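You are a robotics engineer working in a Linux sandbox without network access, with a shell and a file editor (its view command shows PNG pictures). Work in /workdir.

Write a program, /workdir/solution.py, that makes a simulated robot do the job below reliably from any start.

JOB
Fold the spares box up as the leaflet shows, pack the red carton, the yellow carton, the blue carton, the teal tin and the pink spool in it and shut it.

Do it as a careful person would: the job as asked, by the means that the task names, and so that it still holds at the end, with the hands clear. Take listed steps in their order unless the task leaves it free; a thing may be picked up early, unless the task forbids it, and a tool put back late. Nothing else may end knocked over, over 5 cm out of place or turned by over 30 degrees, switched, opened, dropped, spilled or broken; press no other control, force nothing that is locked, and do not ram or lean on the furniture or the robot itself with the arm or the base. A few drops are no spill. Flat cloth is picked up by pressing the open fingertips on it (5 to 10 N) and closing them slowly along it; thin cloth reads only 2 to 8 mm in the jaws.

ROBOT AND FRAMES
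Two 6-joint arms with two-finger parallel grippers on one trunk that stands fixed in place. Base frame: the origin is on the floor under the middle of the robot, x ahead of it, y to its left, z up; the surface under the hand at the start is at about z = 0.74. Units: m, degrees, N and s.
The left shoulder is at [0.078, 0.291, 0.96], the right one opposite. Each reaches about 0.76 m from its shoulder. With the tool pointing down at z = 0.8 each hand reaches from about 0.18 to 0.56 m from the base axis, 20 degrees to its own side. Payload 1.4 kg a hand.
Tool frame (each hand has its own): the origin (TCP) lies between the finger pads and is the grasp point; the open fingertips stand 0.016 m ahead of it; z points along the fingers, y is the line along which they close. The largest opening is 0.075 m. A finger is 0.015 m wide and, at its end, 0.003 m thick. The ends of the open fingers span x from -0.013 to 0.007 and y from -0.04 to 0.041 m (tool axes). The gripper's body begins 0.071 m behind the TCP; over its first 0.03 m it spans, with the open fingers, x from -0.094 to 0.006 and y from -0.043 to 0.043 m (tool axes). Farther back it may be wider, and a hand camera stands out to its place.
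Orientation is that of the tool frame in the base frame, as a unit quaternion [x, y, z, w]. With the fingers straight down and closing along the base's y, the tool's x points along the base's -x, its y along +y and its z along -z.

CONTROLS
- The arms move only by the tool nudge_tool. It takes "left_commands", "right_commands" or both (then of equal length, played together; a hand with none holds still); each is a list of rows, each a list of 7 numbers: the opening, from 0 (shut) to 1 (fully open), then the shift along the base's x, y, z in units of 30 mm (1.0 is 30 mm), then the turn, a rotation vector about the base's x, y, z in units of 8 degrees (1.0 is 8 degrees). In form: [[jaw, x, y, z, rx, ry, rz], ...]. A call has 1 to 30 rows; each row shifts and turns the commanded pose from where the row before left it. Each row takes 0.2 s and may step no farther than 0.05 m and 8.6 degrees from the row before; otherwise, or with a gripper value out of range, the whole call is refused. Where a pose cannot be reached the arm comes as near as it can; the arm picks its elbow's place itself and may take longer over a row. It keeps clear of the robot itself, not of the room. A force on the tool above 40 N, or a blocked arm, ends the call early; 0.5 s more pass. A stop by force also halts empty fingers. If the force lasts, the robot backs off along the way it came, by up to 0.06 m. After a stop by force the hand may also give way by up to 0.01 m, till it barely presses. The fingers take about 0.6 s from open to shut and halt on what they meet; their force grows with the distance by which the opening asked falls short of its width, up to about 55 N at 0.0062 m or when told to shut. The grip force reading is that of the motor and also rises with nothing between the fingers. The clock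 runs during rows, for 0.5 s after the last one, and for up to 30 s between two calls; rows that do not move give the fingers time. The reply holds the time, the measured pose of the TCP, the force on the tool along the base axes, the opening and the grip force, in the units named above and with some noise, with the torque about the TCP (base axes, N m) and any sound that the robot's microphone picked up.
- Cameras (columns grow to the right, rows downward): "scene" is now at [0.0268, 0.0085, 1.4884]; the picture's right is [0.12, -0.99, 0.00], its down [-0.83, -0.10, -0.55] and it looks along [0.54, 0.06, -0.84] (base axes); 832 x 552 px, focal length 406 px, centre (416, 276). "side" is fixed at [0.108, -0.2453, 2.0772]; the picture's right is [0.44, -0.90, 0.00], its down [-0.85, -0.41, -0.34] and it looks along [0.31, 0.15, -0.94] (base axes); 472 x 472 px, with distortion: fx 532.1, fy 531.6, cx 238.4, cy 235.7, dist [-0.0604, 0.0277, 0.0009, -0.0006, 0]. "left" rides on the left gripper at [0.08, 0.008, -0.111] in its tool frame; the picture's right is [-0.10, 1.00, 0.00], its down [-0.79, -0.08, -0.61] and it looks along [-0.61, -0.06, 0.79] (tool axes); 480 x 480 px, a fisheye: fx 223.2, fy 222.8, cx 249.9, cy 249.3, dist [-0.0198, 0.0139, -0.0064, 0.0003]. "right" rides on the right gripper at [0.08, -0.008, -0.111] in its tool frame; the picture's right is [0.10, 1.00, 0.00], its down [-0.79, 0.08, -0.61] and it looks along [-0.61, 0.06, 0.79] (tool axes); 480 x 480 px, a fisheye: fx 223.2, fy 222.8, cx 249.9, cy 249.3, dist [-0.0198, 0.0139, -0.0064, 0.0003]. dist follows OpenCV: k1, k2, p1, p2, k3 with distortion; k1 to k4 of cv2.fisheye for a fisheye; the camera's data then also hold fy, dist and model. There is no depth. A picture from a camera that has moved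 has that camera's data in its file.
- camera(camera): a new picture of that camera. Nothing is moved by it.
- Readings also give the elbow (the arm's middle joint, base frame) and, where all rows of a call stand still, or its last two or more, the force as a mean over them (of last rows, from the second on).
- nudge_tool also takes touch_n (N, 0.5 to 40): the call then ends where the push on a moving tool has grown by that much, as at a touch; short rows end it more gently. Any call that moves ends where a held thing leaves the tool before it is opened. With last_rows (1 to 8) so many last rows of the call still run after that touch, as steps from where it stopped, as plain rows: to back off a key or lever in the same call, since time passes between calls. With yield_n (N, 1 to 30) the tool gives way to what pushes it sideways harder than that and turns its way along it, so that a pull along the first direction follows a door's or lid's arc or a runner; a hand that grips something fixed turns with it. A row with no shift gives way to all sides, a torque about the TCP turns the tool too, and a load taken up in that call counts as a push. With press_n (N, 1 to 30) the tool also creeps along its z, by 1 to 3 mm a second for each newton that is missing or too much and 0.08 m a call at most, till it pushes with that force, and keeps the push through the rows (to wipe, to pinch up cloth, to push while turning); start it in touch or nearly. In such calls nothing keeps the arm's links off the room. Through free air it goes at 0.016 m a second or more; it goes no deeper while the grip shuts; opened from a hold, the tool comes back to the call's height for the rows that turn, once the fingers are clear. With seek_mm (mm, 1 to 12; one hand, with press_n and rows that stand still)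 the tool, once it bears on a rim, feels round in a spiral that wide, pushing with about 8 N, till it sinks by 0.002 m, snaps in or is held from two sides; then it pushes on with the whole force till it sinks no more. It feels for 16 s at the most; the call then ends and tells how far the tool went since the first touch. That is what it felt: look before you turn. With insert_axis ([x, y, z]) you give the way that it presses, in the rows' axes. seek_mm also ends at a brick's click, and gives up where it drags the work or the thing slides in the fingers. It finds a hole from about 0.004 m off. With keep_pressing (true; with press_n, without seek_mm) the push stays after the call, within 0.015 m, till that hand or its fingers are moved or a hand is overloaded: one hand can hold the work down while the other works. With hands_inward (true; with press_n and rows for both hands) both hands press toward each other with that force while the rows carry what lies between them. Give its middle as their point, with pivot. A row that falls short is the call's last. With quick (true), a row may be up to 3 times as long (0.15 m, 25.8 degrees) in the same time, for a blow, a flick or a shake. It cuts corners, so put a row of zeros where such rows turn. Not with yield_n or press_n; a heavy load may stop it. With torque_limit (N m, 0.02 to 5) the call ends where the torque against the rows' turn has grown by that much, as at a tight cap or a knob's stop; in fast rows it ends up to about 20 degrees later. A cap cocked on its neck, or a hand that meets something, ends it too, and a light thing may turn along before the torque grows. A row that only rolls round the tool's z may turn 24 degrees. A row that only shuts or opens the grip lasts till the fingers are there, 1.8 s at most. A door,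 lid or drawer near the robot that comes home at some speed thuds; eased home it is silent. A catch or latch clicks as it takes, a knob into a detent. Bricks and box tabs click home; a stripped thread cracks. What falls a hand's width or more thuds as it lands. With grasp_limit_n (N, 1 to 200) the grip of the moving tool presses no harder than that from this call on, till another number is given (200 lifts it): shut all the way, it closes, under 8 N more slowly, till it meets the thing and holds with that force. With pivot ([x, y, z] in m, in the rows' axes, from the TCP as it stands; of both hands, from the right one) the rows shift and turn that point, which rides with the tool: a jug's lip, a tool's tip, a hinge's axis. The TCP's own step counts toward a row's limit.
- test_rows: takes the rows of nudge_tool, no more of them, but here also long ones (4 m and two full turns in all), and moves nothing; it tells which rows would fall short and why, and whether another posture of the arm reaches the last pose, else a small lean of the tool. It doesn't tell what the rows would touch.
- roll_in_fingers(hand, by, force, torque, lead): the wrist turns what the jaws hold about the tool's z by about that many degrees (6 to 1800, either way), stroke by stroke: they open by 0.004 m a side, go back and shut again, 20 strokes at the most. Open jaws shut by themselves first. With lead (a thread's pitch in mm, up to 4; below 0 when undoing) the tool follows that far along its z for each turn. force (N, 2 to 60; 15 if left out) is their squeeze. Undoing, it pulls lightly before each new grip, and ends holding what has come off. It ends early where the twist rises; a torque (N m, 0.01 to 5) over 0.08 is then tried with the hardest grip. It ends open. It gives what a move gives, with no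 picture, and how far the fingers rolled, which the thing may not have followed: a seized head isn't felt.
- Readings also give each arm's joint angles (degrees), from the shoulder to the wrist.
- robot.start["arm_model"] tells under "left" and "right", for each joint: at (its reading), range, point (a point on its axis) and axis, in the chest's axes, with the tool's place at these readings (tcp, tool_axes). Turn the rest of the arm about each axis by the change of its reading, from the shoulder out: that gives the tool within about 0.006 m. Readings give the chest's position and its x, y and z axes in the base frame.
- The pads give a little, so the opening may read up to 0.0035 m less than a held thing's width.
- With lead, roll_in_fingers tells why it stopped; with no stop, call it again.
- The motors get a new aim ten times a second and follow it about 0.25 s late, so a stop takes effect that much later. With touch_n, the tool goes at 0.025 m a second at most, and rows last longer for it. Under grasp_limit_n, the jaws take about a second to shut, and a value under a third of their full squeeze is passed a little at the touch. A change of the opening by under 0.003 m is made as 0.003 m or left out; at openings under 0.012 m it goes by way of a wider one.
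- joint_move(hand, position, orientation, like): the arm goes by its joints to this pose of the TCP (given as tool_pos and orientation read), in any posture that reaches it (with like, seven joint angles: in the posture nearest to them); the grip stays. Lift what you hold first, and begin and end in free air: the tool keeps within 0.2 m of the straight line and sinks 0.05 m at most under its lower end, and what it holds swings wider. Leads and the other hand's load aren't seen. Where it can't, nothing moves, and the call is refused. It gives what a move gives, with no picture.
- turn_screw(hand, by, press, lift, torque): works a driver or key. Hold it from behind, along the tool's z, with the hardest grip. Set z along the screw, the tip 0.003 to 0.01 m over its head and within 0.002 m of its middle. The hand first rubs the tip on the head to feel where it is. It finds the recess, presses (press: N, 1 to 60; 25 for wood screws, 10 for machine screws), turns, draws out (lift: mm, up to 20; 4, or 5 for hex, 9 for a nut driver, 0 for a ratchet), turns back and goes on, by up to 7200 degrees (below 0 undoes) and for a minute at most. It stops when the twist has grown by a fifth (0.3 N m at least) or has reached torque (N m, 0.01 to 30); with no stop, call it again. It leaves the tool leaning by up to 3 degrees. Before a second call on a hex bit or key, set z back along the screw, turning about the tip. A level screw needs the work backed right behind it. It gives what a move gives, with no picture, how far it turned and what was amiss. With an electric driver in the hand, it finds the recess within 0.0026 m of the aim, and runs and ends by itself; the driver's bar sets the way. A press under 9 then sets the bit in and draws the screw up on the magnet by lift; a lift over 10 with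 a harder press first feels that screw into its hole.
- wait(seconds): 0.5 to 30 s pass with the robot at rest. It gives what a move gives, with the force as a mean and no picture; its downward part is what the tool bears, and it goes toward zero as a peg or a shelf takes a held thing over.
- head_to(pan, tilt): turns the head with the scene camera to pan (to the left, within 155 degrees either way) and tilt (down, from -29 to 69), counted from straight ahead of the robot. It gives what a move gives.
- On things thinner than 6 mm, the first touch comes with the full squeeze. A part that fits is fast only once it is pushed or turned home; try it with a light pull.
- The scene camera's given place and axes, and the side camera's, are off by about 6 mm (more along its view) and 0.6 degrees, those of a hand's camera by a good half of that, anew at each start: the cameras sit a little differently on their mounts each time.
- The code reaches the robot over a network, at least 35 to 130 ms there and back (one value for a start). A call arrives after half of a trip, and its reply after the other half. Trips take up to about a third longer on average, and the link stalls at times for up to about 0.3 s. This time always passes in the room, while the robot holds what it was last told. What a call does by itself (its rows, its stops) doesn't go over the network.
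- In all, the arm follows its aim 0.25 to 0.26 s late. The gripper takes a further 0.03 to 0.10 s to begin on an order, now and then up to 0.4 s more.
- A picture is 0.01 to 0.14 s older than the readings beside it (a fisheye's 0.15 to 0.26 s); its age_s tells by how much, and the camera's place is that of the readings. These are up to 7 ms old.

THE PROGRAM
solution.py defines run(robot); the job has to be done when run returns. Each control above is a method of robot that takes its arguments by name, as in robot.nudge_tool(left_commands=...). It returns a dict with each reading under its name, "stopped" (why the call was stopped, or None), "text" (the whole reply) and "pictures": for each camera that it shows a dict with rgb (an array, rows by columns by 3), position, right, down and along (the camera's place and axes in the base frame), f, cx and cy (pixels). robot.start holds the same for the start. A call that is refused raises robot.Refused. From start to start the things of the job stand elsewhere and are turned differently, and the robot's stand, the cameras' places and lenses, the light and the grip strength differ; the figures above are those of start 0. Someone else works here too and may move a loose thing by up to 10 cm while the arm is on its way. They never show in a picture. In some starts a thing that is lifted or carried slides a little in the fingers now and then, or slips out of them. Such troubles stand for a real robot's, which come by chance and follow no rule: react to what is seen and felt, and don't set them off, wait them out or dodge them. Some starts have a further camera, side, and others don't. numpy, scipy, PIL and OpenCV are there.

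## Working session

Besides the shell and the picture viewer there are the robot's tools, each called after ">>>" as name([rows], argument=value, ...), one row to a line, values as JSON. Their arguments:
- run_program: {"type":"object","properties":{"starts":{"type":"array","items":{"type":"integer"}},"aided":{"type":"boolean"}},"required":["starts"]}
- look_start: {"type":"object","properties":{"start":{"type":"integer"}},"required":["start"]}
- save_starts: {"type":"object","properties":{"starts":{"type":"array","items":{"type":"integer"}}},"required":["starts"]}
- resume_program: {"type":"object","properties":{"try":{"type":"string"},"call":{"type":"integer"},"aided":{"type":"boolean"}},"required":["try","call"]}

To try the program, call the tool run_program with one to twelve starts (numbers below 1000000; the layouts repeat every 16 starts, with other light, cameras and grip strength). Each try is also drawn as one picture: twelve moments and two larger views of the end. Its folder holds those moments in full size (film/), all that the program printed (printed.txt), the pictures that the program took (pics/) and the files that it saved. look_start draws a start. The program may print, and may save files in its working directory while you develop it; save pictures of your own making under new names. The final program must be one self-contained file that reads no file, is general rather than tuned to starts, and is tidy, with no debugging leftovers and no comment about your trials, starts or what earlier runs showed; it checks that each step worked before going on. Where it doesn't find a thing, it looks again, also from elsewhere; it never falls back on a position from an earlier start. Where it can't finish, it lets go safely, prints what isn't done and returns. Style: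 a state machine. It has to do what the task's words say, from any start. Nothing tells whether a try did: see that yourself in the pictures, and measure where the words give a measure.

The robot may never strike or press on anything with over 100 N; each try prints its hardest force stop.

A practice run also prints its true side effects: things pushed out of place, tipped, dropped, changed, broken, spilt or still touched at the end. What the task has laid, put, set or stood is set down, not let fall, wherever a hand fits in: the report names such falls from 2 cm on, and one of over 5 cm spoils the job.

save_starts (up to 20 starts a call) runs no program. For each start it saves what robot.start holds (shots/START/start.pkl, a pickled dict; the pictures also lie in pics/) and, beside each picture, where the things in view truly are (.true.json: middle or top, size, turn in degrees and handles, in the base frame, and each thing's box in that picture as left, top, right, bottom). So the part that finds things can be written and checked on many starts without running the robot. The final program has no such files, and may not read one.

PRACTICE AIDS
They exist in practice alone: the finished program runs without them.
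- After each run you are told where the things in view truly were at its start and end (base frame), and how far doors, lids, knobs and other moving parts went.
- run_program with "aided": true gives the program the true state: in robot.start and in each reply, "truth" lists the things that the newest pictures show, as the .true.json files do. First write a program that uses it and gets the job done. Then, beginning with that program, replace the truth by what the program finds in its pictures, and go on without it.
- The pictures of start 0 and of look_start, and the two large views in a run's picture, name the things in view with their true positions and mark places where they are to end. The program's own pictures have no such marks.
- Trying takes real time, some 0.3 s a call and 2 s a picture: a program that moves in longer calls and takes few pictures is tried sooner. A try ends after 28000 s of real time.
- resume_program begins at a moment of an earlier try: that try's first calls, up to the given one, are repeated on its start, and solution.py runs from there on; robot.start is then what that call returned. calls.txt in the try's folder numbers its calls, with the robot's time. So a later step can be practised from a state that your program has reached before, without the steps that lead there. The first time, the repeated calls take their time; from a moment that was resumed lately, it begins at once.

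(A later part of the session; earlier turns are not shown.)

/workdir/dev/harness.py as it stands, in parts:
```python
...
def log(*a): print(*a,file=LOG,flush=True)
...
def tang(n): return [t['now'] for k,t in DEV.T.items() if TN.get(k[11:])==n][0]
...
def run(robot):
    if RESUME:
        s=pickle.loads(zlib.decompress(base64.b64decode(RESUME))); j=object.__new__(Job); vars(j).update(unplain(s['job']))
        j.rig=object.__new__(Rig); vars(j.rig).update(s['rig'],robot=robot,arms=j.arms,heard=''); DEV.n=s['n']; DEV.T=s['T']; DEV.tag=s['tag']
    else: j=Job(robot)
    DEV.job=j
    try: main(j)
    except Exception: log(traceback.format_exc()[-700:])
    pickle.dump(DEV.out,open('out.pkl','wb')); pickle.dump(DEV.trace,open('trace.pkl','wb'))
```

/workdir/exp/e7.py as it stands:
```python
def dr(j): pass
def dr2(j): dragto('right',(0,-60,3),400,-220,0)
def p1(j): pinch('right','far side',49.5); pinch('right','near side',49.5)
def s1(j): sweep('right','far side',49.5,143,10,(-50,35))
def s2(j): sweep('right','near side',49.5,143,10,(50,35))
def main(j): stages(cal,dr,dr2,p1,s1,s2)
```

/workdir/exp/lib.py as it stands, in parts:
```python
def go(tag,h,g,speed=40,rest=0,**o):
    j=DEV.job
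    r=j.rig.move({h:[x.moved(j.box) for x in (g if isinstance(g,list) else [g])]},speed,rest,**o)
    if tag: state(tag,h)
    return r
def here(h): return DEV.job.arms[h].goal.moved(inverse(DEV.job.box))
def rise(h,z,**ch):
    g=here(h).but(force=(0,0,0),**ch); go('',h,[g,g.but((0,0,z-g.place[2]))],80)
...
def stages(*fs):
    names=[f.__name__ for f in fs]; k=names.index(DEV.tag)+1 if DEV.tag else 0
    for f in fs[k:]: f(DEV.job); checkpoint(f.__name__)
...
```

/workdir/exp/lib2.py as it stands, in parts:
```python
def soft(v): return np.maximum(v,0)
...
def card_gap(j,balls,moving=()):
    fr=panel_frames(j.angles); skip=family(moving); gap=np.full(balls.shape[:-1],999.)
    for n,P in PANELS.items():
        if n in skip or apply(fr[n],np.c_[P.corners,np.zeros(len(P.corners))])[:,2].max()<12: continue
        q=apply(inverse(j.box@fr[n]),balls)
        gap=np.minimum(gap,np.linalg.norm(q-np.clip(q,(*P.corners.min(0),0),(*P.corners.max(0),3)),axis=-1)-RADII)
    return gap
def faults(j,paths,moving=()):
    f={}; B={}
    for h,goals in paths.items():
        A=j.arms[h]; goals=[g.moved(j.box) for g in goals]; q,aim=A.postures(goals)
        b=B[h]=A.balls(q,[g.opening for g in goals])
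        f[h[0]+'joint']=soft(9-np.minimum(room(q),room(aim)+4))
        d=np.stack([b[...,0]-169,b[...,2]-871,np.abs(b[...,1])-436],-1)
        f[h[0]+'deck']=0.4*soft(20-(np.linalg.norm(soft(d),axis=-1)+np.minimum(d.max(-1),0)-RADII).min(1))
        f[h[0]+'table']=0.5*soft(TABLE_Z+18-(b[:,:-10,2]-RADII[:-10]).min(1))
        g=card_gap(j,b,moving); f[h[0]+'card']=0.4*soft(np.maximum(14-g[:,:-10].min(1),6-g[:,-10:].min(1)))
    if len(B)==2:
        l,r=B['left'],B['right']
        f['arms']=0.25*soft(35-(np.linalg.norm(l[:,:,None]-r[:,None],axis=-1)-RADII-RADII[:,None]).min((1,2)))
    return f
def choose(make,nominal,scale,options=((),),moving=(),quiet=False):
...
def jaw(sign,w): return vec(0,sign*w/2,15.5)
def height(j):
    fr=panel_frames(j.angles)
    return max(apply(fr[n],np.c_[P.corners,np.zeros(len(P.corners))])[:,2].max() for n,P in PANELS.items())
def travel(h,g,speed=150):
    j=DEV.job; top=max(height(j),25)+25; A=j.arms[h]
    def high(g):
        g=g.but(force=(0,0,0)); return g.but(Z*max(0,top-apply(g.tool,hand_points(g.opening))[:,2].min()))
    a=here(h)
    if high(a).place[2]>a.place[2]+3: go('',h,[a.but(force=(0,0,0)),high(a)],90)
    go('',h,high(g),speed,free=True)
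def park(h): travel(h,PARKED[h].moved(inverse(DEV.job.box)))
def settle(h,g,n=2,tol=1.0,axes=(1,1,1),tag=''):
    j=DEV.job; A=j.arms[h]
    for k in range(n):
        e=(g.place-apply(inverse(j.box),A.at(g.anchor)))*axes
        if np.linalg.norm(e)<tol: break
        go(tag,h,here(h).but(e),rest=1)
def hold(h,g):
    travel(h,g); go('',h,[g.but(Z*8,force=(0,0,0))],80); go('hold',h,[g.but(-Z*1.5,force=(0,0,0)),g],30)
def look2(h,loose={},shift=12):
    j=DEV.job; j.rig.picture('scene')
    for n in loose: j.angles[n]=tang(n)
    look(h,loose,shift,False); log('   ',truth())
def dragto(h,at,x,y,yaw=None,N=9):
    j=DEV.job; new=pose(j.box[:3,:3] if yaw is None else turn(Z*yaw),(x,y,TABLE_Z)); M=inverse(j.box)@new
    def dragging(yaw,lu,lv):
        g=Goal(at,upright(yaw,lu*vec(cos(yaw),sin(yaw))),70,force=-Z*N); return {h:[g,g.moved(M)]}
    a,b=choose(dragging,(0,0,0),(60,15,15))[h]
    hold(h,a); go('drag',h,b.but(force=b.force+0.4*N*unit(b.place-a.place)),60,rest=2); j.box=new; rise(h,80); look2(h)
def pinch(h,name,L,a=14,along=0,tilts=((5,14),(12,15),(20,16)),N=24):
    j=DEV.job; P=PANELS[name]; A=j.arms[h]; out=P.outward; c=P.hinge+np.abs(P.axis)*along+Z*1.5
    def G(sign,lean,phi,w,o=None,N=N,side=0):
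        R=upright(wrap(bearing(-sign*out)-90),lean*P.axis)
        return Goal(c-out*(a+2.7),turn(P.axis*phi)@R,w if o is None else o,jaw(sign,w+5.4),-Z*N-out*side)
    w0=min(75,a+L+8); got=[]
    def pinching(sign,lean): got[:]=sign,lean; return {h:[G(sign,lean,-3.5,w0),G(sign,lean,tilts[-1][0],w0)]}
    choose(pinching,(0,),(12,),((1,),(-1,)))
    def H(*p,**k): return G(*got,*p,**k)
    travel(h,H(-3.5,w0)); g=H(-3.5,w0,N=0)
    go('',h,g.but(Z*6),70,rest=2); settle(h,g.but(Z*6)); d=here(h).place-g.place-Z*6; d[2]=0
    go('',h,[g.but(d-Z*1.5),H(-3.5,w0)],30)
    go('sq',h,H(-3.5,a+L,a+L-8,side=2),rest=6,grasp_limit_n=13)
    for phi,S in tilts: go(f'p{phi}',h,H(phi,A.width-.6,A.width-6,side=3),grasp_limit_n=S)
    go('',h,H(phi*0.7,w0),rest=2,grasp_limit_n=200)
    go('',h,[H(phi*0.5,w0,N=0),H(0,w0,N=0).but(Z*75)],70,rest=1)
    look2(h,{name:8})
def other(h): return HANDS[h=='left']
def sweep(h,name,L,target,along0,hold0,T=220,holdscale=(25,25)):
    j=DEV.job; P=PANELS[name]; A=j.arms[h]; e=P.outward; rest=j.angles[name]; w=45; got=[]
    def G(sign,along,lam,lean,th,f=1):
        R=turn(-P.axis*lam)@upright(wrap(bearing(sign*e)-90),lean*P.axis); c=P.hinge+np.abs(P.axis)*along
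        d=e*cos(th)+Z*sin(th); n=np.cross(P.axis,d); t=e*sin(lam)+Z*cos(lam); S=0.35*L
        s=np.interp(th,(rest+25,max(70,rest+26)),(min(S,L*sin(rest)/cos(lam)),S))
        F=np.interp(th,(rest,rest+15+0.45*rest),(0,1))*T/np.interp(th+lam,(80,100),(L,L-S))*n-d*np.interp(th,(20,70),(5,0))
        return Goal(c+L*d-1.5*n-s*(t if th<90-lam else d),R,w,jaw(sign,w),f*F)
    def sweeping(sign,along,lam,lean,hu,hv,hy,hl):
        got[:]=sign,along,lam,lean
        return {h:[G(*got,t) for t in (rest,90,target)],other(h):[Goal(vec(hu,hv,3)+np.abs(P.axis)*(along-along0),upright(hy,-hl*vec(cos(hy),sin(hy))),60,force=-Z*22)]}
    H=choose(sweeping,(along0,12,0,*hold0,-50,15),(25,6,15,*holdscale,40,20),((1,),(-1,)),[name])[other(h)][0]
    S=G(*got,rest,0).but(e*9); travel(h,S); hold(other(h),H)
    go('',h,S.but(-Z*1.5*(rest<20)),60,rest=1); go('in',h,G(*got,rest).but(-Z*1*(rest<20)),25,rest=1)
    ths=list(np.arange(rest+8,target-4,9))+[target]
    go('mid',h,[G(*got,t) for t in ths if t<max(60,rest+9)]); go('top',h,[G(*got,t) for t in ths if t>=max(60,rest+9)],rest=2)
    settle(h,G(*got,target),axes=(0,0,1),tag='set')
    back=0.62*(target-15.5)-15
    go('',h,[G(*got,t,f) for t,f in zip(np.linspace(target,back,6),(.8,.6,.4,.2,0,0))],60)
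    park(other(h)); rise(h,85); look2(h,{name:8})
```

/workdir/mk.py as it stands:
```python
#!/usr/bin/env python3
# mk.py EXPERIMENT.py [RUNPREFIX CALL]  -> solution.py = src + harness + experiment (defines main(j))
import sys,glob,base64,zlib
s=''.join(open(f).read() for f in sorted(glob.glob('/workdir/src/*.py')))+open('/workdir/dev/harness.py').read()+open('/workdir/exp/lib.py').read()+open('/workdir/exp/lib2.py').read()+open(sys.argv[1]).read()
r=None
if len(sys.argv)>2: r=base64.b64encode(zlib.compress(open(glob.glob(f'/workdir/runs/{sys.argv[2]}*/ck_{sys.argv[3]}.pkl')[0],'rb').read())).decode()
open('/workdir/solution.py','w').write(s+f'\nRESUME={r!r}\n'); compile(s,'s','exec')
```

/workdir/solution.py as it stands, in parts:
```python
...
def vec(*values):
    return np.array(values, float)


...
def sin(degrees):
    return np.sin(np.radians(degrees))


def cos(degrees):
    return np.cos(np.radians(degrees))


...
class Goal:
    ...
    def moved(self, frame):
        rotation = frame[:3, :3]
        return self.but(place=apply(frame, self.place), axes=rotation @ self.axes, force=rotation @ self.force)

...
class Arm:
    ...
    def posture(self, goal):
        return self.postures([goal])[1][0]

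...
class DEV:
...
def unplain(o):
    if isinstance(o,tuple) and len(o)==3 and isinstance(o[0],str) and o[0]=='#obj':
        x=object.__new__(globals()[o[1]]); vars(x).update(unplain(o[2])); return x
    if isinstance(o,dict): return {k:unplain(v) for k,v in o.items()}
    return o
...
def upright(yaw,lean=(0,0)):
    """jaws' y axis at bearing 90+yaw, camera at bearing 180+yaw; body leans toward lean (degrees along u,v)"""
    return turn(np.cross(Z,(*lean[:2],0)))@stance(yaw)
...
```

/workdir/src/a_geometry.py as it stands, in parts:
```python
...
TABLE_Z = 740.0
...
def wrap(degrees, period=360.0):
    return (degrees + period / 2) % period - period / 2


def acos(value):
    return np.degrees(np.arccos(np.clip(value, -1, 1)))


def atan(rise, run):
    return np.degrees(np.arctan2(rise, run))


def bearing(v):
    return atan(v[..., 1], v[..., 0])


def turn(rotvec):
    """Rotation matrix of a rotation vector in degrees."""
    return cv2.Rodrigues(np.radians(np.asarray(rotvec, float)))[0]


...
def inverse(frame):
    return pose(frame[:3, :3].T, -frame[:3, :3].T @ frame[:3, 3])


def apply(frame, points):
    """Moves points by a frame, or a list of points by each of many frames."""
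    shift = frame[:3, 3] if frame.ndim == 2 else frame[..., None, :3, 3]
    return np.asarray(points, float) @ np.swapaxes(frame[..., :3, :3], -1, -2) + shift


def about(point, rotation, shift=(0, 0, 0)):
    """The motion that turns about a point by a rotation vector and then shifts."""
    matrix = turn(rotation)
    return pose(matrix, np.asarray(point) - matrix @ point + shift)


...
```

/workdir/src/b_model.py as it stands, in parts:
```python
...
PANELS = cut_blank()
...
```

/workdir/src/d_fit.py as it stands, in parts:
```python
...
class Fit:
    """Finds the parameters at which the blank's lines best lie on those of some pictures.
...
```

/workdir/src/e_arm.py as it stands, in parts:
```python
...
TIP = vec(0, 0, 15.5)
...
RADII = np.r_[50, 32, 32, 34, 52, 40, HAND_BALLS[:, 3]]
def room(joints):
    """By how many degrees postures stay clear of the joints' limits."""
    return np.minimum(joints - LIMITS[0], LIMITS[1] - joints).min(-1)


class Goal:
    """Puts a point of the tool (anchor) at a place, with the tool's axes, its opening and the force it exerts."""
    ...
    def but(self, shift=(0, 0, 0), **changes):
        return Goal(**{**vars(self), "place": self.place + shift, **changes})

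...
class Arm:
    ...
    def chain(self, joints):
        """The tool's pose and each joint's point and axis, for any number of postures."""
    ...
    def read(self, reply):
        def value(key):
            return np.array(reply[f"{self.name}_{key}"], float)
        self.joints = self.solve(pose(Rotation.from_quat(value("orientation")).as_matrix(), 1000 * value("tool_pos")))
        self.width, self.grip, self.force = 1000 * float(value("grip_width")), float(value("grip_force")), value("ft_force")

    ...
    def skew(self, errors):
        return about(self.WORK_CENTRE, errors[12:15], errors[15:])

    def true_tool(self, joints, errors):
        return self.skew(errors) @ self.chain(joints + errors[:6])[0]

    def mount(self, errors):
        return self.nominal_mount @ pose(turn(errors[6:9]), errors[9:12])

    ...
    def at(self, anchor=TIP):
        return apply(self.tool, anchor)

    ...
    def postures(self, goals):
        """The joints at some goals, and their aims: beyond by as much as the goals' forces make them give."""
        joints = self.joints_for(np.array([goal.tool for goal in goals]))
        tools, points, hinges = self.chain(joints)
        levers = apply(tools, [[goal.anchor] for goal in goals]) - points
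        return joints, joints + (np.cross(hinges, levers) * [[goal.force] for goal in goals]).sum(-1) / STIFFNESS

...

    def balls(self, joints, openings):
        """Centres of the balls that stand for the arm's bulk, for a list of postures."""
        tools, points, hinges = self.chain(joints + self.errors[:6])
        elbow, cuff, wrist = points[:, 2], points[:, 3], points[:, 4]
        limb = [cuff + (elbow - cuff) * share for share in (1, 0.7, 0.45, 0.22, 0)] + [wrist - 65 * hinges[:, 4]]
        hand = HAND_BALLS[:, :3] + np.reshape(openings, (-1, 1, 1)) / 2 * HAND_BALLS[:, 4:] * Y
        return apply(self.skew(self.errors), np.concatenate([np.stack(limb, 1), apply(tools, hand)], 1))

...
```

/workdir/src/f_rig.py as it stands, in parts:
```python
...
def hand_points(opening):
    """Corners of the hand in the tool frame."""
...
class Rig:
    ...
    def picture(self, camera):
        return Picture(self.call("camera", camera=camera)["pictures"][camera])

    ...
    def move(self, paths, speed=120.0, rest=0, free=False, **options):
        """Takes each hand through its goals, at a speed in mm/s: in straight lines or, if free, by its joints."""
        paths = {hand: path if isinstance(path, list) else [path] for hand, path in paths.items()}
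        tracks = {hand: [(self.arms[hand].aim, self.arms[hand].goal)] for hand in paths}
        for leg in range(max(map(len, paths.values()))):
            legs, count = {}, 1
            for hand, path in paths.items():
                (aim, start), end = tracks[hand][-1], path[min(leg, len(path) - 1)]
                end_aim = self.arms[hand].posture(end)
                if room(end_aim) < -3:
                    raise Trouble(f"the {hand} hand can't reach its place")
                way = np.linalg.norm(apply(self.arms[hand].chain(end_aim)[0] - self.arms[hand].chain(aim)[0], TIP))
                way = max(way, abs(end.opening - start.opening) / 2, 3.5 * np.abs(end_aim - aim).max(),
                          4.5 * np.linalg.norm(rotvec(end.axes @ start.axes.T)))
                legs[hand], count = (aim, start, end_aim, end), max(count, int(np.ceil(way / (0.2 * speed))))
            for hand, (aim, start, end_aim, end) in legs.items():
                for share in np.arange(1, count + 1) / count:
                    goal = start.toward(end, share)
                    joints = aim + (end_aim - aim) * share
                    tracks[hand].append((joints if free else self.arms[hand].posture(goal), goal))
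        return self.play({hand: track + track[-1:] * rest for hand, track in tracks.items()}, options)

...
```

```bash
cd /workdir && python3 - <<'E'
s=open('src/e_arm.py').read()
s=s.replace('''    def balls(self, joints, openings):
        """Centres of the balls that stand for the arm's bulk, for a list of postures."""
        tools, points, hinges = self.chain(joints + self.errors[:6])''','''    def balls(self, joints, openings, errors):
        """Centres of the balls that stand for the arm's bulk, for a list of postures."""
        tools, points, hinges = self.chain(joints + errors[:6])''').replace("return apply(self.skew(self.errors), np.concatenate","return apply(self.skew(errors), np.concatenate")
open('src/e_arm.py','w').write(s)
s=open('exp/lib2.py').read()
s=s.replace("b=B[h]=A.balls(q,[g.opening for g in goals])","b=B[h]=A.balls(q,[g.opening for g in goals],A.errors)")
a=s.index("        d=np.stack([b[...,0]-169"); b=s.index("        f[h[0]+'table']")
s=s[:a]+"        f[h[0]+'deck']=0.5*soft(np.maximum(12-body_gap(b),15-body_gap(A.balls(aim,[g.opening for g in goals],0*A.errors))))\n"+s[b:]
s=s.replace("def faults(",'''def body_gap(b):
    out=np.minimum(np.maximum(b[...,0]-169,np.abs(b[...,1])-436),np.hypot(b[...,0]-60,np.abs(b[...,1])-300)-140)
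    up=b[...,2]-875
    return (np.hypot(soft(out),soft(up))+np.minimum(np.maximum(out,up),0)-RADII).min(1)
def faults(''')
s=s.replace("a=14,along=0,tilts=((5,14),(12,15),(20,16)),N=24","a=10,along=0,tilts=((4,13.5),(10,16),(16,19),(24,20),(34,20.1)),N=24").replace("-3.5","-4.5").replace("yaw=None,N=9","yaw=None,N=14")
s=s.replace('''    def G(sign,lean,phi,w,o=None,N=N,side=0):
''','''    def G(sign,lean,al,phi,w,o=None,N=N,side=0):
''').replace("Goal(c-out*(a+2.7),turn","Goal(c+al*P.axis-out*(a+2.7),turn").replace("def pinching(sign,lean): got[:]=sign,lean; return {h:[G(sign,lean,-4.5,w0),G(sign,lean,tilts[-1][0],w0)]}","def pinching(*p): got[:]=p; return {h:[G(*p,-4.5,w0),G(*p,tilts[-1][0],w0)]}").replace("choose(pinching,(0,),(12,),","choose(pinching,(0,0),(12,20),")
open('exp/lib2.py','w').write(s)
s=open('dev/harness.py').read()
s=s.replace("log(traceback.format_exc()[-700:])","log(' < '.join(f'{f.name}:{f.lineno}' for f in traceback.extract_tb(e.__traceback__)[:0:-1]),repr(e))").replace("except Exception:","except Exception as e:")
open('dev/harness.py','w').write(s)
E
sed -i 's/400,-220,0/415,-220,0/' exp/e7.py; ./mk.py exp/e7.py 020 46
```

```text
(no output)
```

>>> resume_program(try="020_start11", call=46, aided=true)

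```text
start 11: the program ran to its end; ended at 169 s after 39 calls; force stops 0; side effects: none; picture: runs/022_start11/film.png
truly, at the start (base frame, m): spares box middle [0.439, -0.161, 0.741], turned -179.0 degrees; red carton middle [0.283, 0.11, 0.751], turned -91.0 degrees; spares box inside top [0.439, -0.163, 0.743], turned -179.0 degrees; yellow carton middle [0.372, 0.09, 0.751], turned -105.0 degrees; blue carton middle [0.527, 0.086, 0.751], turned -97.0 degrees; teal tin middle [0.365, 0.164, 0.751], turned -97.0 degrees; pink spool middle [0.477, 0.172, 0.748], turned -100.0 degrees; spares box right side middle [0.313, -0.163, 0.741], turned to 0.0 degrees (shut 90.0, open 0.0); spares box right back ear middle [0.316, -0.279, 0.741], turned to 0.0 degrees (shut 90.0, open 0.0); spares box right front ear middle [0.311, -0.046, 0.741], turned to -0.0 degrees (shut 90.0, open 0.0); spares box back wall middle [0.442, -0.277, 0.741], turned to -0.0 degrees (shut 90.0, open 0.0); spares box front wall middle [0.437, -0.045, 0.741], turned to -0.0 degrees (shut 90.0, open 0.0); spares box wall top middle [0.437, -0.017, 0.741], turned to -0.0 degrees (shut 90.0, open 0.0); spares box inner wall middle [0.436, 0.011, 0.741], turned to 0.0 degrees (shut 90.0, open 0.0); spares box left side middle [0.566, -0.159, 0.741], turned to 0.0 degrees (shut 90.0, open 0.0); spares box left back ear middle [0.568, -0.274, 0.741], turned to 0.0 degrees (shut 90.0, open 0.0)
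truly, at the end (base frame, m): spares box middle [0.405, -0.207, 0.742], turned -179.0 degrees; red carton middle [0.283, 0.11, 0.751], turned -91.0 degrees; spares box inside top [0.405, -0.209, 0.743], turned -179.0 degrees; yellow carton middle [0.372, 0.09, 0.751], turned -105.0 degrees; blue carton middle [0.527, 0.086, 0.751], turned -97.0 degrees; teal tin middle [0.365, 0.164, 0.751], turned -97.0 degrees; pink spool middle [0.477, 0.172, 0.748], turned -100.0 degrees; spares box left side middle [0.531, -0.206, 0.743], turned to 3.1 degrees (shut 90.0, open 0.0); spares box front wall middle [0.403, -0.091, 0.742], turned to 0.1 degrees (shut 90.0, open 0.0); spares box right side middle [0.279, -0.209, 0.747], turned to 14.0 degrees (shut 90.0, open 0.0); spares box right front ear middle [0.278, -0.092, 0.747], turned to 0.0 degrees (shut 90.0, open 0.0); spares box wall top middle [0.403, -0.063, 0.742], turned to -0.0 degrees (shut 90.0, open 0.0); spares box left back ear middle [0.532, -0.321, 0.743], turned to 0.0 degrees (shut 90.0, open 0.0); spares box left front ear middle [0.529, -0.088, 0.743], turned to 0.0 degrees (shut 90.0, open 0.0); spares box inner wall middle [0.402, -0.036, 0.742], turned to -0.0 degrees (shut 90.0, open 0.0); box leaflet middle [0.721, -0.204, 0.873], turned -93.0 degrees
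truly, parts that move: spares box right side turns from 90 (shut) to 0 (open) degrees: 0 at the start, 0 to 38.1 on the way, 14 at the end; spares box right back ear turns from 90 (shut) to 0 (open) degrees: 0 at the start, 0 to 0.1 on the way, 0.1 at the end; spares box right front ear turns from 90 (shut) to 0 (open) degrees: -0 at the start, -0 to -0 on the way, 0 at the end; spares box back wall turns from 90 (shut) to 0 (open) degrees: -0 at the start, -0 to -0 on the way, -0 at the end; spares box front wall turns from 90 (shut) to 0 (open) degrees: -0 at the start, -0 to 0.1 on the way, 0.1 at the end; spares box wall top turns from 90 (shut) to 0 (open) degrees: -0 at the start, -0 to -0 on the way, -0 at the end; spares box inner wall turns from 90 (shut) to 0 (open) degrees: 0 at the start, 0 to 0 on the way, -0 at the end; spares box left side turns from 90 (shut) to 0 (open) degrees: 0 at the start, 0 to 15.3 on the way, 3.1 at the end
```

```bash
cd /workdir && ./lg
```

```text
== 022_start11
  plan dragging 0.0 () [0 0 0] {}
49 hold R[  0.3 -59.4   0.9] F[1 0 13] w68.9 g0  box[425 -162 0] 1
50 drag R[ -18.6 -120.8    1.5] F[3 5 13] w69.4 g2  box[413 -204 0] 0
  look 1 149 0.89 [ 0.4  5.9 16.6  0.1 -0.5  0.7] 
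     box[413 -204 0] 0
CHECKPOINT 53 dr2 t=98
  plan pinching 0.0 (1,) [0 0] {}
59 sq R[93.6 -1.2 -2.8] F[1 0 22] w53.2 g0  box[414 -204 0] 0
60 p4 R[90.2 -1.9 -3.9] F[7 2 20] w51.1 g15 Sf=9 box[414 -204 0] 0
61 p10 R[89.8 -1.8 -4.4] F[7 1 22] w50.9 g14 Sf=15 box[414 -204 0] 0
62 p16 R[87.3 -2.  -5.5] F[6 1 20] w43.9 g0 Sf=3 box[413 -204 0] 0
63 p24 R[86.1 -2.2 -6.5] F[6 1 17] w37.4 g0 Sf=3 box[412 -204 0] 0
64 p34 R[85.  -2.  -6.7] F[8 0 18] w32.9 g0 Sf=3 box[412 -203 0] 0
  look 3 107 0.91 [ 0.6 -7.4 -0.3  0.1  0.1  0.4] Sf 2(3)
    Sf=3 box[404 -204 0] 1
  plan pinching 2.0 (-1,) [19 4] {'rdeck': 0.6}
74 sq R[-92.5   8.5   3.3] F[-2 2 28] w60.2 g8 Sf=3 box[402 -204 0] 1
75 p4 R[-91.3   8.4   3.4] F[-5 1 24] w59.6 g15 Sf=3 Sn=8 box[402 -204 0] 1
76 p10 R[-90.8   8.    2.8] F[-7 1 25] w59.2 g12 Sf=3 Sn=15 box[402 -204 0] 1
77 p16 R[-92.3   7.7   2.1] F[-6 1 22] w55.0 g12 Sf=3 Sn=22 box[402 -204 0] 1
78 p24 R[-95.8   7.2   1.9] F[-5 0 23] w50.8 g9 Sf=3 Sn=30 box[402 -204 0] 1
79 p34 R[-99.5   6.5   0.7] F[-7 1 22] w45.8 g7 Sf=3 Sn=38 box[402 -204 0] 1
  look 5 107 0.90 [ 0.7 -3.8 -5.9 -0.1  0.4  0.9] Sn 21(14)
    Sf=3 Sn=14 box[405 -207 0] 1
CHECKPOINT 83 p1 t=157
  plan sweeping 0.3 (1,) [10 12 4 -54 42 -29 23] {}
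   ! 85 ['left hand out of reach, approached as far as the arm can: row 22 (row 22: the arm would meet the other arm; short by 0.007 m and 0.0 degrees)', 'the left forearm leant on something, up to 6 N']
play:716 < play:815 < move:690 < go:843 < travel:952 < hold:961 < sweep:1002 < s1:1013 < stages:860 < main:1015 Trouble('a hand fell short of its way')
```

```bash
cd /workdir && cat > dev/off.py <<'E'
# offline: load solution.py's definitions and a checkpoint
import os,glob,pickle,time
os.makedirs('/tmp/off',exist_ok=True); os.chdir('/tmp/off')
exec(compile(open('/workdir/solution.py').read(),'solution.py','exec'))
def log(*a): print(*a)
def load(run,n):
    s=pickle.load(open(glob.glob(f'/workdir/runs/{run:03d}*/ck_{n}.pkl')[0],'rb')); j=object.__new__(Job); vars(j).update(unplain(s['job'])); DEV.job=j; return j
def rfile(run,f,s='*'): return pickle.load(open(glob.glob(f'/workdir/runs/{run:03d}_start{s}/{f}.pkl')[0],'rb'))
E
python3 - <<'E'
exec(open('/workdir/dev/off.py').read())
j=load(22,83); tr=rfile(22,'trace')
h,aims,q,f=tr[-1]; print(h,q)
R=j.arms['right']; L=j.arms['left']
rb=R.balls(q[None],[45],R.errors)
hy,hl=-29,23
g=Goal((-54,42,70),upright(hy,-hl*vec(cos(hy),sin(hy))),60).moved(j.box)
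qs=np.linspace(L.aim,L.posture(g),12); lb=L.balls(qs,[60]*12,L.errors)
d=np.linalg.norm(lb[:,:,None]-rb[:,None],axis=-1)-RADII-RADII[:,None]
for k in range(8,12): print(d[k].min(),np.unravel_index(d[k].argmin(),d[k].shape))
print(rb[0,:8],lb[-1,:8])
E
ls runs/022_start11/film; python3 -c "
from PIL import Image
im=Image.open('/workdir/runs/022_start11/film.png'); print(im.size)"
```

```text
right [ 3.9 69.2 36.3 82.6 -7.4 94.1]
88.33165676659493 (np.int64(16), np.int64(11))
61.44236181522545 (np.int64(22), np.int64(11))
46.98070687006009 (np.int64(5), np.int64(1))
-13.835243671086488 (np.int64(5), np.int64(0))
[[ 350.9 -273.5 1055.2]
 [ 426.1 -265.9 1051.4]
 [ 488.8 -259.6 1048.3]
 [ 546.4 -253.8 1045.5]
 [ 601.6 -248.3 1042.7]
 [ 649.8 -242.9  957. ]
 [ 586.7 -245.1  972.2]
 [ 579.5 -247.2  937.8]] [[ 186.9   82.3 1084.9]
 [ 225.2   17.4 1078.7]
 [ 257.1  -36.8 1073.6]
 [ 286.4  -86.6 1068.9]
 [ 314.5 -134.2 1064.4]
 [ 358.6 -208.2 1016.6]
 [ 323.6 -153.2  994.5]
 [ 339.  -161.2  963.9]]
00_88s.png
01_89s.png
02_98s.png
03_104s.png
04_110s.png
05_116s.png
06_130s.png
07_140s.png
08_148s.png
09_157s.png
10_169s.png
11_169s.png
(1280, 1000)
```

```bash
cd /workdir && python3 - <<'E'
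s=open('exp/lib2.py').read()
a=s.index("def travel("); b=s.index("def park(")
s=s[:a]+'''def hover(g,top=None):
    g=g.but(force=(0,0,0)); top=top or max(height(DEV.job),25)+22
    return g.but(Z*max(0,top-apply(g.tool,hand_points(g.opening))[:,2].min()))
def leeway(j,h,q,w):
    A,O=j.arms[h],j.arms[other(h)]; b=A.balls(q,np.full(len(q),w),A.errors); o=O.balls(O.joints[None],[O.width],O.errors)
    return np.min([(np.linalg.norm(b[:,:,None]-o[:,None],axis=-1)-RADII-RADII[:,None]).min((1,2))-30,body_gap(A.balls(q,np.full(len(q),w),0*A.errors))-15,
        card_gap(j,b).min(1)-14,(b[...,2]-RADII).min(1)-TABLE_Z-38,3*(room(q)-3)],axis=0)
def travel(h,g,speed=150,top=None):
    j=DEV.job; A=j.arms[h]; a=here(h)
    if hover(a,top).place[2]>a.place[2]+3: go('',h,[a.but(force=(0,0,0)),hover(a,top)],90)
    fly(h,hover(g,top),speed)
def fly(h,g,speed=150):
    j=DEV.job; A=j.arms[h]; g=g.moved(j.box); q0,q1=A.aim,A.posture(g); w=max(g.opening,A.width)
    need=min(0,leeway(j,h,np.array([q0,q1]),w).min()-3); rnd=np.random.default_rng(0); best=(-1e9,None,0)
    for k in range(150):
        via=(q0+q1)/2+rnd.normal(0,1,6)*min(k,25)
        gap=leeway(j,h,np.vstack([np.linspace(q0,via,12),np.linspace(via,q1,12)]),w).min()
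        if gap>best[0]: best=(gap,via,k)
        if gap>=need: break
    if k or need<-8: log('  route',h,best[2],'%.0f %.0f'%(best[0],need))
    T=A.true_tool(best[1],A.errors)
    j.rig.move({h:[Goal(apply(T,TIP),T[:3,:3],g.opening),g]},speed,free=True)
def seen(h,names=()):
    j=DEV.job; A=j.arms[h]; p=j.rig.picture(h); cam=inverse(j.box)@A.camera; tip=apply(inverse(j.box),A.at())
    ang={**j.angles,**{n:tang(n) for n in names}}
    f=Fit([p],lambda x:([about(tip,x[:3],x[3:])@cam],ang),[2,2,2,6,6,5])
    T=f.cameras[0]@inverse(A.mount(A.errors)); j.rig.picture('scene')
    log('     seen',f.matched,'%.2f'%f.share,f.x,'tips',*[apply(T,jaw(s,A.width)) for s in (1,-1)],'tilt %.1f'%(90-acos(T[2,1])))
'''+s[b:]
s=s.replace("go('',h,[g.but(d-Z*1.5),H(-4.5,w0)],30)","see(); go('',h,g.but(d-Z*1.5),30); see(); go('press',h,H(-4.5,w0),30); see()")
s=s.replace("grasp_limit_n=13)\n","grasp_limit_n=13); see()\n").replace("grasp_limit_n=S)\n","grasp_limit_n=S); see()\n")
s=s.replace("    def H(*p,**k)","    def see():\n        if SEE: seen(h,[name])\n    def H(*p,**k)")
s=s.replace("return {h:[G(*got,t) for t in (rest,90,target)],","return {h:[G(*got,t) for t in (rest,90,target)]+[hover(G(*got,90),70)],")
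s=s.replace("travel(h,S); hold(other(h),H)","park(h); hold(other(h),H); travel(h,S)").replace("park(other(h)); rise(h,85); look2(h,{name:8})","rise(h,75); look2(h,{name:8}); park(h); park(other(h))")
open('exp/lib2.py','w').write(s+'SEE=False\n')
E
cat > exp/e7.py <<'E'
SEE=True
def dr(j): pass
def dr2(j): pass
def p1(j): pinch('right','far side',49.5,tilts=((4,13.5),(10,16),(16,19)))
def main(j): stages(cal,dr,dr2,p1)
E
./mk.py exp/e7.py 022 53
```

```text
(no output)
```

>>> resume_program(try="022_start11", call=53, aided=true)

```text
start 11: the program ran to its end; ended at 128 s after 28 calls; force stops 0; side effects: none; picture: runs/023_start11/film.png
truly, at the start (base frame, m): spares box middle [0.439, -0.161, 0.741], turned -179.0 degrees; red carton middle [0.283, 0.11, 0.751], turned -91.0 degrees; spares box inside top [0.439, -0.163, 0.743], turned -179.0 degrees; yellow carton middle [0.372, 0.09, 0.751], turned -105.0 degrees; blue carton middle [0.527, 0.086, 0.751], turned -97.0 degrees; teal tin middle [0.365, 0.164, 0.751], turned -97.0 degrees; pink spool middle [0.477, 0.172, 0.748], turned -100.0 degrees; spares box right side middle [0.313, -0.163, 0.741], turned to 0.0 degrees (shut 90.0, open 0.0); spares box right back ear middle [0.316, -0.279, 0.741], turned to 0.0 degrees (shut 90.0, open 0.0); spares box right front ear middle [0.311, -0.046, 0.741], turned to -0.0 degrees (shut 90.0, open 0.0); spares box back wall middle [0.442, -0.277, 0.741], turned to -0.0 degrees (shut 90.0, open 0.0); spares box front wall middle [0.437, -0.045, 0.741], turned to -0.0 degrees (shut 90.0, open 0.0); spares box wall top middle [0.437, -0.017, 0.741], turned to -0.0 degrees (shut 90.0, open 0.0); spares box inner wall middle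 [0.436, 0.011, 0.741], turned to 0.0 degrees (shut 90.0, open 0.0); spares box left side middle [0.566, -0.159, 0.741], turned to 0.0 degrees (shut 90.0, open 0.0); spares box left back ear middle [0.568, -0.274, 0.741], turned to 0.0 degrees (shut 90.0, open 0.0)
truly, at the end (base frame, m): spares box middle [0.409, -0.204, 0.741], turned -180.0 degrees; red carton middle [0.283, 0.11, 0.751], turned -91.0 degrees; spares box inside top [0.409, -0.206, 0.743], turned -180.0 degrees; yellow carton middle [0.372, 0.09, 0.751], turned -105.0 degrees; blue carton middle [0.527, 0.086, 0.751], turned -97.0 degrees; teal tin middle [0.365, 0.164, 0.751], turned -97.0 degrees; pink spool middle [0.477, 0.172, 0.748], turned -100.0 degrees; spares box left side middle [0.535, -0.204, 0.743], turned to 3.1 degrees (shut 90.0, open 0.0); spares box left back ear middle [0.536, -0.319, 0.743], turned to 0.0 degrees (shut 90.0, open 0.0); spares box left front ear middle [0.535, -0.086, 0.743], turned to 0.0 degrees (shut 90.0, open 0.0); box leaflet middle [0.721, -0.204, 0.873], turned -93.0 degrees; spares box back wall middle [0.41, -0.32, 0.742], turned to 0.0 degrees (shut 90.0, open 0.0); spares box front wall middle [0.409, -0.088, 0.742], turned to 0.1 degrees (shut 90.0, open 0.0); spares box wall top middle [0.409, -0.06, 0.742], turned to -0.0 degrees (shut 90.0, open 0.0); spares box inner wall middle [0.409, -0.032, 0.742], turned to -0.0 degrees (shut 90.0, open 0.0); spares box left lid wing middle [0.526, -0.434, 0.742], turned to 0.0 degrees (shut 90.0, open 0.0)
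truly, parts that move: spares box right side turns from 90 (shut) to 0 (open) degrees: 0 at the start, 0 to 0 on the way, 0 at the end; spares box right back ear turns from 90 (shut) to 0 (open) degrees: 0 at the start, 0 to 0 on the way, 0 at the end; spares box right front ear turns from 90 (shut) to 0 (open) degrees: -0 at the start, -0 to -0 on the way, -0 at the end; spares box back wall turns from 90 (shut) to 0 (open) degrees: -0 at the start, -0 to -0 on the way, 0 at the end; spares box front wall turns from 90 (shut) to 0 (open) degrees: -0 at the start, -0 to 0.1 on the way, 0.1 at the end; spares box wall top turns from 90 (shut) to 0 (open) degrees: -0 at the start, -0 to -0 on the way, -0 at the end; spares box inner wall turns from 90 (shut) to 0 (open) degrees: 0 at the start, 0 to 0 on the way, -0 at the end; spares box left side turns from 90 (shut) to 0 (open) degrees: 0 at the start, 0 to 15.1 on the way, 3.1 at the end
```

```bash
cd /workdir && ./lg
```

```text
== 023_start11
  plan pinching 0.0 (1,) [0 0] {}
     seen 80 0.84 [ 0.4 -0.2 -0.  -1.  -3.   0.5] tips [88.7 -3.2  8.4] [157.5  -3.4   3.2] tilt 4.3
     seen 77 0.83 [ 0.4  0.1  0.1 -2.2 -1.3  0.7] tips [89.2 -2.5  6.3] [158.   -2.6   1.3] tilt 4.2
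63 press R[89.3 -0.9 -0.8] F[-4 0 22] w68.4 g0  box[413 -204 0] 0
     seen 79 0.85 [ 0.1 -0.3  0.1 -1.8 -1.1  7.1] tips [89.8 -2.1  5.9] [158.   -2.6   1.3] tilt 3.8
66 sq R[93.7 -0.6 -2.9] F[3 0 22] w52.9 g0  box[414 -204 0] 0
     seen 72 0.82 [ 0.1 -0.5  0.3 -0.9 -1.6  7.4] tips [98.8 -2.3  4. ] [151.6  -2.2   1.6] tilt 2.6
69 p4 R[89.9 -0.4 -4. ] F[5 1 21] w51.4 g15 Sf=9 box[414 -204 0] 0
     seen 69 0.82 [ 0.3 -1.4  0.2  5.7 -1.9  8.5] tips [98.8 -2.4  4.1] [149.9  -2.4   9. ] tilt -5.5
72 p10 R[89.1 -0.5 -3.9] F[7 2 20] w51.0 g13 Sf=15 box[414 -204 0] 0
     seen 64 0.77 [ 0.1 -1.6  0.3  6.5 -1.8  9.5] tips [98.3 -2.4  5.3] [148.3  -2.3  15.4] tilt -11.4
75 p16 R[86.5 -1.2 -5.4] F[6 1 19] w44.0 g0 Sf=3 box[413 -204 0] 0
     seen 64 0.84 [ 0.2 -1.7  0.3  8.3 -1.1  9.1] tips [100.7  -2.4   4.6] [142.7  -2.3  17.6] tilt -17.2
  look 15 105 0.88 [ 0.1 -2.   0.   0.1  0.2  0.4] Sf 2(3)
    Sf=3 box[409 -204 0] 0
CHECKPOINT 81 p1 t=128
```

```bash
cd /workdir && python3 - <<'E'
s=open('exp/lib2.py').read()
a=s.index("def pinch("); b=s.index("def other(")
s=s[:a]+'''def pinch(h,name,L,a0=19,a1=6,along=0,tilt=28,N=26,side=7,rows=4,names=None):
    j=DEV.job; P=PANELS[name]; A=j.arms[h]; out=P.outward; c=P.hinge+np.abs(P.axis)*along+Z*1.5; names=names or [name]
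    def G(sign,lean,al,phi,a,w,N=N,side=0,less=0):
        R=upright(wrap(bearing(-sign*out)-90),lean*P.axis)
        return Goal(c+al*P.axis-out*(a+2.7),turn(P.axis*phi)@R,w-less,jaw(sign,w+5.4),-Z*N-out*side)
    got=[]; p0=-atan(3.3,L+a0)
    def pinching(*p): got[:]=p; return {h:[G(*p,p0,a0,75),G(*p,tilt,a1,L+a1)]}
    choose(pinching,(0,0),(12,20),((1,),(-1,)))
    def H(*p,**k): return G(*got,*p,**k)
    g=H(p0,(75-L+a0)/2-1,75,N=0); travel(h,g)
    go('',h,g.but(Z*6),70,rest=2); settle(h,g.but(Z*6)); d=here(h).place-g.place-Z*6; d[2]=0
    go('',h,[g.but(d-Z*1.5),H(p0,a0,L+a0,N=0).but(d-Z*1.5)],30,rest=1)
    go('press',h,H(p0,a0,L+a0,side=side),30,rest=1)
    if SEE: seen(h,names)
    path=[]
    for k in range(rows+1):
        phi,a=p0+(tilt-p0)*k/rows,a0-1+(a1-a0+1)*k/rows
        w=a*cos(phi)+np.sqrt(L*L-(2+a*sin(phi))**2)-1.5*sin(phi); path.append(H(phi,a,w,side=side,less=2))
    go('tilt',h,path,200,rest=1)
    go('',h,H(phi*0.8,a,75),100,rest=1)
    go('',h,[H(phi*0.5,a,75,N=0),H(0,a,75,N=0).but(Z*75)],70,rest=1)
    look2(h,{n:8 for n in names})
'''+s[b:]
open('exp/lib2.py','w').write(s)
E
cat > exp/e7.py <<'E'
def dr(j): pass
def dr2(j): pass
def p1(j): pinch('right','far side',49.5); pinch('right','near side',49.5)
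def s1(j): sweep('right','far side',49.5,143,10,(-50,35))
def s2(j): sweep('right','near side',49.5,143,10,(50,35))
def main(j): stages(cal,dr,dr2,p1,s1,s2)
E
./mk.py exp/e7.py 022 53
```

```text
(no output)
```

>>> resume_program(try="022_start11", call=53, aided=true)

```text
start 11: the program ran to its end; ended at 218 s after 46 calls; force stops 1, the hardest at 40 N; side effects: spares is still touched; picture: runs/024_start11/film.png
truly, at the start (base frame, m): spares box middle [0.439, -0.161, 0.741], turned -179.0 degrees; red carton middle [0.283, 0.11, 0.751], turned -91.0 degrees; spares box inside top [0.439, -0.163, 0.743], turned -179.0 degrees; yellow carton middle [0.372, 0.09, 0.751], turned -105.0 degrees; blue carton middle [0.527, 0.086, 0.751], turned -97.0 degrees; teal tin middle [0.365, 0.164, 0.751], turned -97.0 degrees; pink spool middle [0.477, 0.172, 0.748], turned -100.0 degrees; spares box right side middle [0.313, -0.163, 0.741], turned to 0.0 degrees (shut 90.0, open 0.0); spares box right back ear middle [0.316, -0.279, 0.741], turned to 0.0 degrees (shut 90.0, open 0.0); spares box right front ear middle [0.311, -0.046, 0.741], turned to -0.0 degrees (shut 90.0, open 0.0); spares box back wall middle [0.442, -0.277, 0.741], turned to -0.0 degrees (shut 90.0, open 0.0); spares box front wall middle [0.437, -0.045, 0.741], turned to -0.0 degrees (shut 90.0, open 0.0); spares box wall top middle [0.437, -0.017, 0.741], turned to -0.0 degrees (shut 90.0, open 0.0); spares box inner wall middle [0.436, 0.011, 0.741], turned to 0.0 degrees (shut 90.0, open 0.0); spares box left side middle [0.566, -0.159, 0.741], turned to 0.0 degrees (shut 90.0, open 0.0); spares box left back ear middle [0.568, -0.274, 0.741], turned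 to 0.0 degrees (shut 90.0, open 0.0)
truly, at the end (base frame, m): spares box middle [0.401, -0.207, 0.741], turned -179.0 degrees; red carton middle [0.283, 0.11, 0.751], turned -91.0 degrees; spares box inside top [0.401, -0.209, 0.743], turned -179.0 degrees; yellow carton middle [0.372, 0.09, 0.751], turned -105.0 degrees; blue carton middle [0.527, 0.086, 0.751], turned -97.0 degrees; teal tin middle [0.365, 0.164, 0.751], turned -97.0 degrees; pink spool middle [0.477, 0.172, 0.748], turned -100.0 degrees; spares box right side middle [0.275, -0.209, 0.742], turned to 0.0 degrees (shut 90.0, open 0.0); spares box front wall middle [0.399, -0.091, 0.742], turned to 0.1 degrees (shut 90.0, open 0.0); spares box left side middle [0.527, -0.205, 0.742], turned to 0.0 degrees (shut 90.0, open 0.0); spares box left front ear middle [0.525, -0.088, 0.742], turned to 0.1 degrees (shut 90.0, open 0.0); spares box right front ear middle [0.273, -0.092, 0.742], turned to 0.3 degrees (shut 90.0, open 0.0); spares box wall top middle [0.399, -0.063, 0.742], turned to -0.0 degrees (shut 90.0, open 0.0); spares box inner wall middle [0.398, -0.036, 0.742], turned to -0.0 degrees (shut 90.0, open 0.0); spares box right back ear middle [0.277, -0.325, 0.742], turned to 0.2 degrees (shut 90.0, open 0.0); spares box back wall middle [0.403, -0.323, 0.742], turned to 0.0 degrees (shut 90.0, open 0.0)
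truly, parts that move: spares box right side turns from 90 (shut) to 0 (open) degrees: 0 at the start, -0.1 to 0 on the way, 0 at the end; spares box right back ear turns from 90 (shut) to 0 (open) degrees: 0 at the start, 0 to 0.2 on the way, 0.2 at the end; spares box right front ear turns from 90 (shut) to 0 (open) degrees: -0 at the start, -0 to 0.3 on the way, 0.3 at the end; spares box back wall turns from 90 (shut) to 0 (open) degrees: -0 at the start, -0 to -0 on the way, 0 at the end; spares box front wall turns from 90 (shut) to 0 (open) degrees: -0 at the start, -0 to 0.1 on the way, 0.1 at the end; spares box wall top turns from 90 (shut) to 0 (open) degrees: -0 at the start, -0 to -0 on the way, -0 at the end; spares box inner wall turns from 90 (shut) to 0 (open) degrees: 0 at the start, 0 to 0 on the way, -0 at the end; spares box left side turns from 90 (shut) to 0 (open) degrees: 0 at the start, 0 to 0 on the way, 0 at the end
```

```bash
cd /workdir && ./lg
```

```text
== 024_start11
  plan pinching 0.0 (1,) [0 0] {}
59 press R[74.9  1.2 -4.3] F[7 2 22] w68.4 g0  box[413 -204 0] 0
60 tilt R[ 63.7  -1.6 -11. ] F[6 0 25] w51.0 g0  box[400 -205 0] 1
  look 1 103 0.91 [  0.8 -10.7  -0.7   0.1   0.2   0.2] Sf 0(0)
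     box[400 -205 0] 1
  plan pinching 2.6 (-1,) [21 5] {'rdeck': 0.7}
70 press R[-79.1  10.8   4.3] F[-2 1 28] w69.0 g1  box[401 -206 0] 1
71 tilt R[-77.5  10.8   1. ] F[-6 1 27] w50.8 g0  box[402 -206 0] 1
  look 3 110 0.93 [ 0.7 -3.3 -4.8  0.  -0.   0.1] Sn -2(0)
     box[401 -207 0] 1
CHECKPOINT 75 p1 t=140
  plan sweeping 0.3 (1,) [10 13 4 -53 43 -28 22] {}
79 hold L[-56.5  44.6   1.6] F[-1 0 22] w61.2 g0  box[401 -207 0] 1
82 in R[152.9   8.1   0.6] F[7 -1 1] w45.6 g2  box[401 -207 0] 1
83 mid R[93.2 10.7 29.3] F[6 0 -1] w45.2 g0  box[401 -207 0] 1
84 top R[29.9  2.4  4.9] F[1 0 0] w45.2 g0  box[401 -207 0] 1
85 set R[29.6  2.4 20.8] F[1 0 0] w45.2 g0  box[401 -207 0] 1
86 set R[29.7  2.6 21.3] F[0 0 0] w45.2 g0  box[401 -207 0] 1
  look 5 107 0.84 [-0.5  1.2  3.  -0.1 -0.1  0.2] Sf 0(0)
     box[401 -207 0] 1
CHECKPOINT 93 s1 t=196
  plan sweeping 0.4 (-1,) [14 13 -2 56 45 -58 29] {}
97 hold L[50.7 53.1 -1.1] F[-1 1 22] w61.3 g0  box[401 -207 0] 1
  route right 0 -23 -26
   ! 99 ['stops so far: 1, the hardest at 40 N', 'stopped in row 8 (right hand): the force on the tool passed its limit at 40 N (the readings are from after the stop); the commanded pose is now the measured one']
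play:720 < play:815 < move:690 < go:843 < sweep:1029 < s2:1041 < stages:860 < main:1042 Trouble('stopped in row 8 (right hand): the force on the tool passed its limit at 40 N (the readings are from after the stop); the commanded pose is now the measured one')
```

```bash
cd /workdir && python3 -c "
from PIL import Image
im=Image.open('/workdir/runs/024_start11/film/'+sorted(__import__('os').listdir('runs/024_start11/film'))[-1]); print(im.size); im.save('/tmp/a.png')"
python3 - <<'E'
exec(open('/workdir/dev/off.py').read())
j=load(24,93); tr=rfile(24,'trace'); R=j.arms['right']; L=j.arms['left']
ql=[t for t in tr if t[0]=='left'][-1][2]; qr=tr[-1][2]; print(ql,qr,tr[-1][1][-1])
lb=L.balls(ql[None],[60],L.errors); rb=R.balls(np.array([qr,tr[-1][1][-1]]),[45,45],R.errors)
d=np.linalg.norm(lb[:,:,None]-rb[:,None],axis=-1)-RADII-RADII[:,None]
for k in range(2): print(d[k].min(),np.unravel_index(d[k].argmin(),d[k].shape))
print(body_gap(rb),rb[:,-2:])
E
```

```text
(640, 400)
[-48.7  77.1  33.3  43.6   3.4   8. ] [ 18.1 -13.1 160.7  16.2  -1.1 109.1] [ 17.8 -13.1 161.   15.7  -1.2 108.3]
88.54686720501755 (np.int64(4), np.int64(5))
89.62165318841187 (np.int64(4), np.int64(5))
[4.2 4.6] [[[ 245.3 -196.9  793.1]
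  [ 291.1 -196.1  803.3]]

 [[ 245.4 -197.6  792.5]
  [ 291.2 -196.5  802.9]]]
```

View /tmp/a.png

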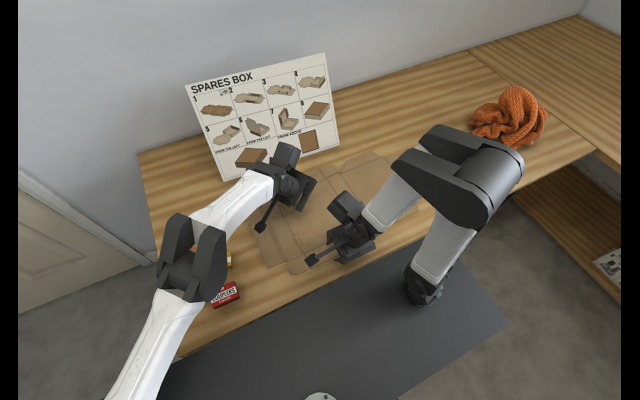

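```bash
cd /workdir && python3 - <<'E'
s=open('src/f_rig.py').read()
s=s.replace("3.5 * np.abs(end_aim - aim).max()","(np.abs(end_aim - aim) * (6, 6, 6, 3.5, 3.5, 3.5)).max()")
open('src/f_rig.py','w').write(s)
s=open('exp/lib2.py').read()
s=s.replace("p0=-atan(3.3,L+a0)","p0=-atan(3,L+a0)-0.9").replace("a0=19,a1=6","a0=18,a1=6")
a=s.index("    go('press',h,H(p0"); b=s.index("    go('tilt'")
s=s[:a]+'''    go('',h,H(p0,a0,L+a0),30)
    go('sq',h,H(p0,a0,L+a0,side=2,less=8),rest=6,grasp_limit_n=13)
    go('p4',h,H(4,a0,A.width,side=3,less=6),grasp_limit_n=14)
    path=[]; a0=A.width-L
    for k in range(rows+1):
        phi,a=4+(tilt-4)*k/rows,a0-1+(a1-a0+1)*k/rows
        w=a*cos(phi)+np.sqrt(L*L-(2+a*sin(phi))**2)-1.5*sin(phi); path.append(H(phi,a,w,side=side,less=2))
'''+s[b:]
s=s.replace("go('tilt',h,path,200,rest=1)","go('tilt',h,path[:1]+path,200,rest=1,grasp_limit_n=200)")
s=s.replace("+[hover(G(*got,90),70)]","+[hover(G(*got,90),70),hover(G(*got,rest).but(e*9))]")
open('exp/lib2.py','w').write(s)
E
./mk.py exp/e7.py 022 53
```

```text
(no output)
```

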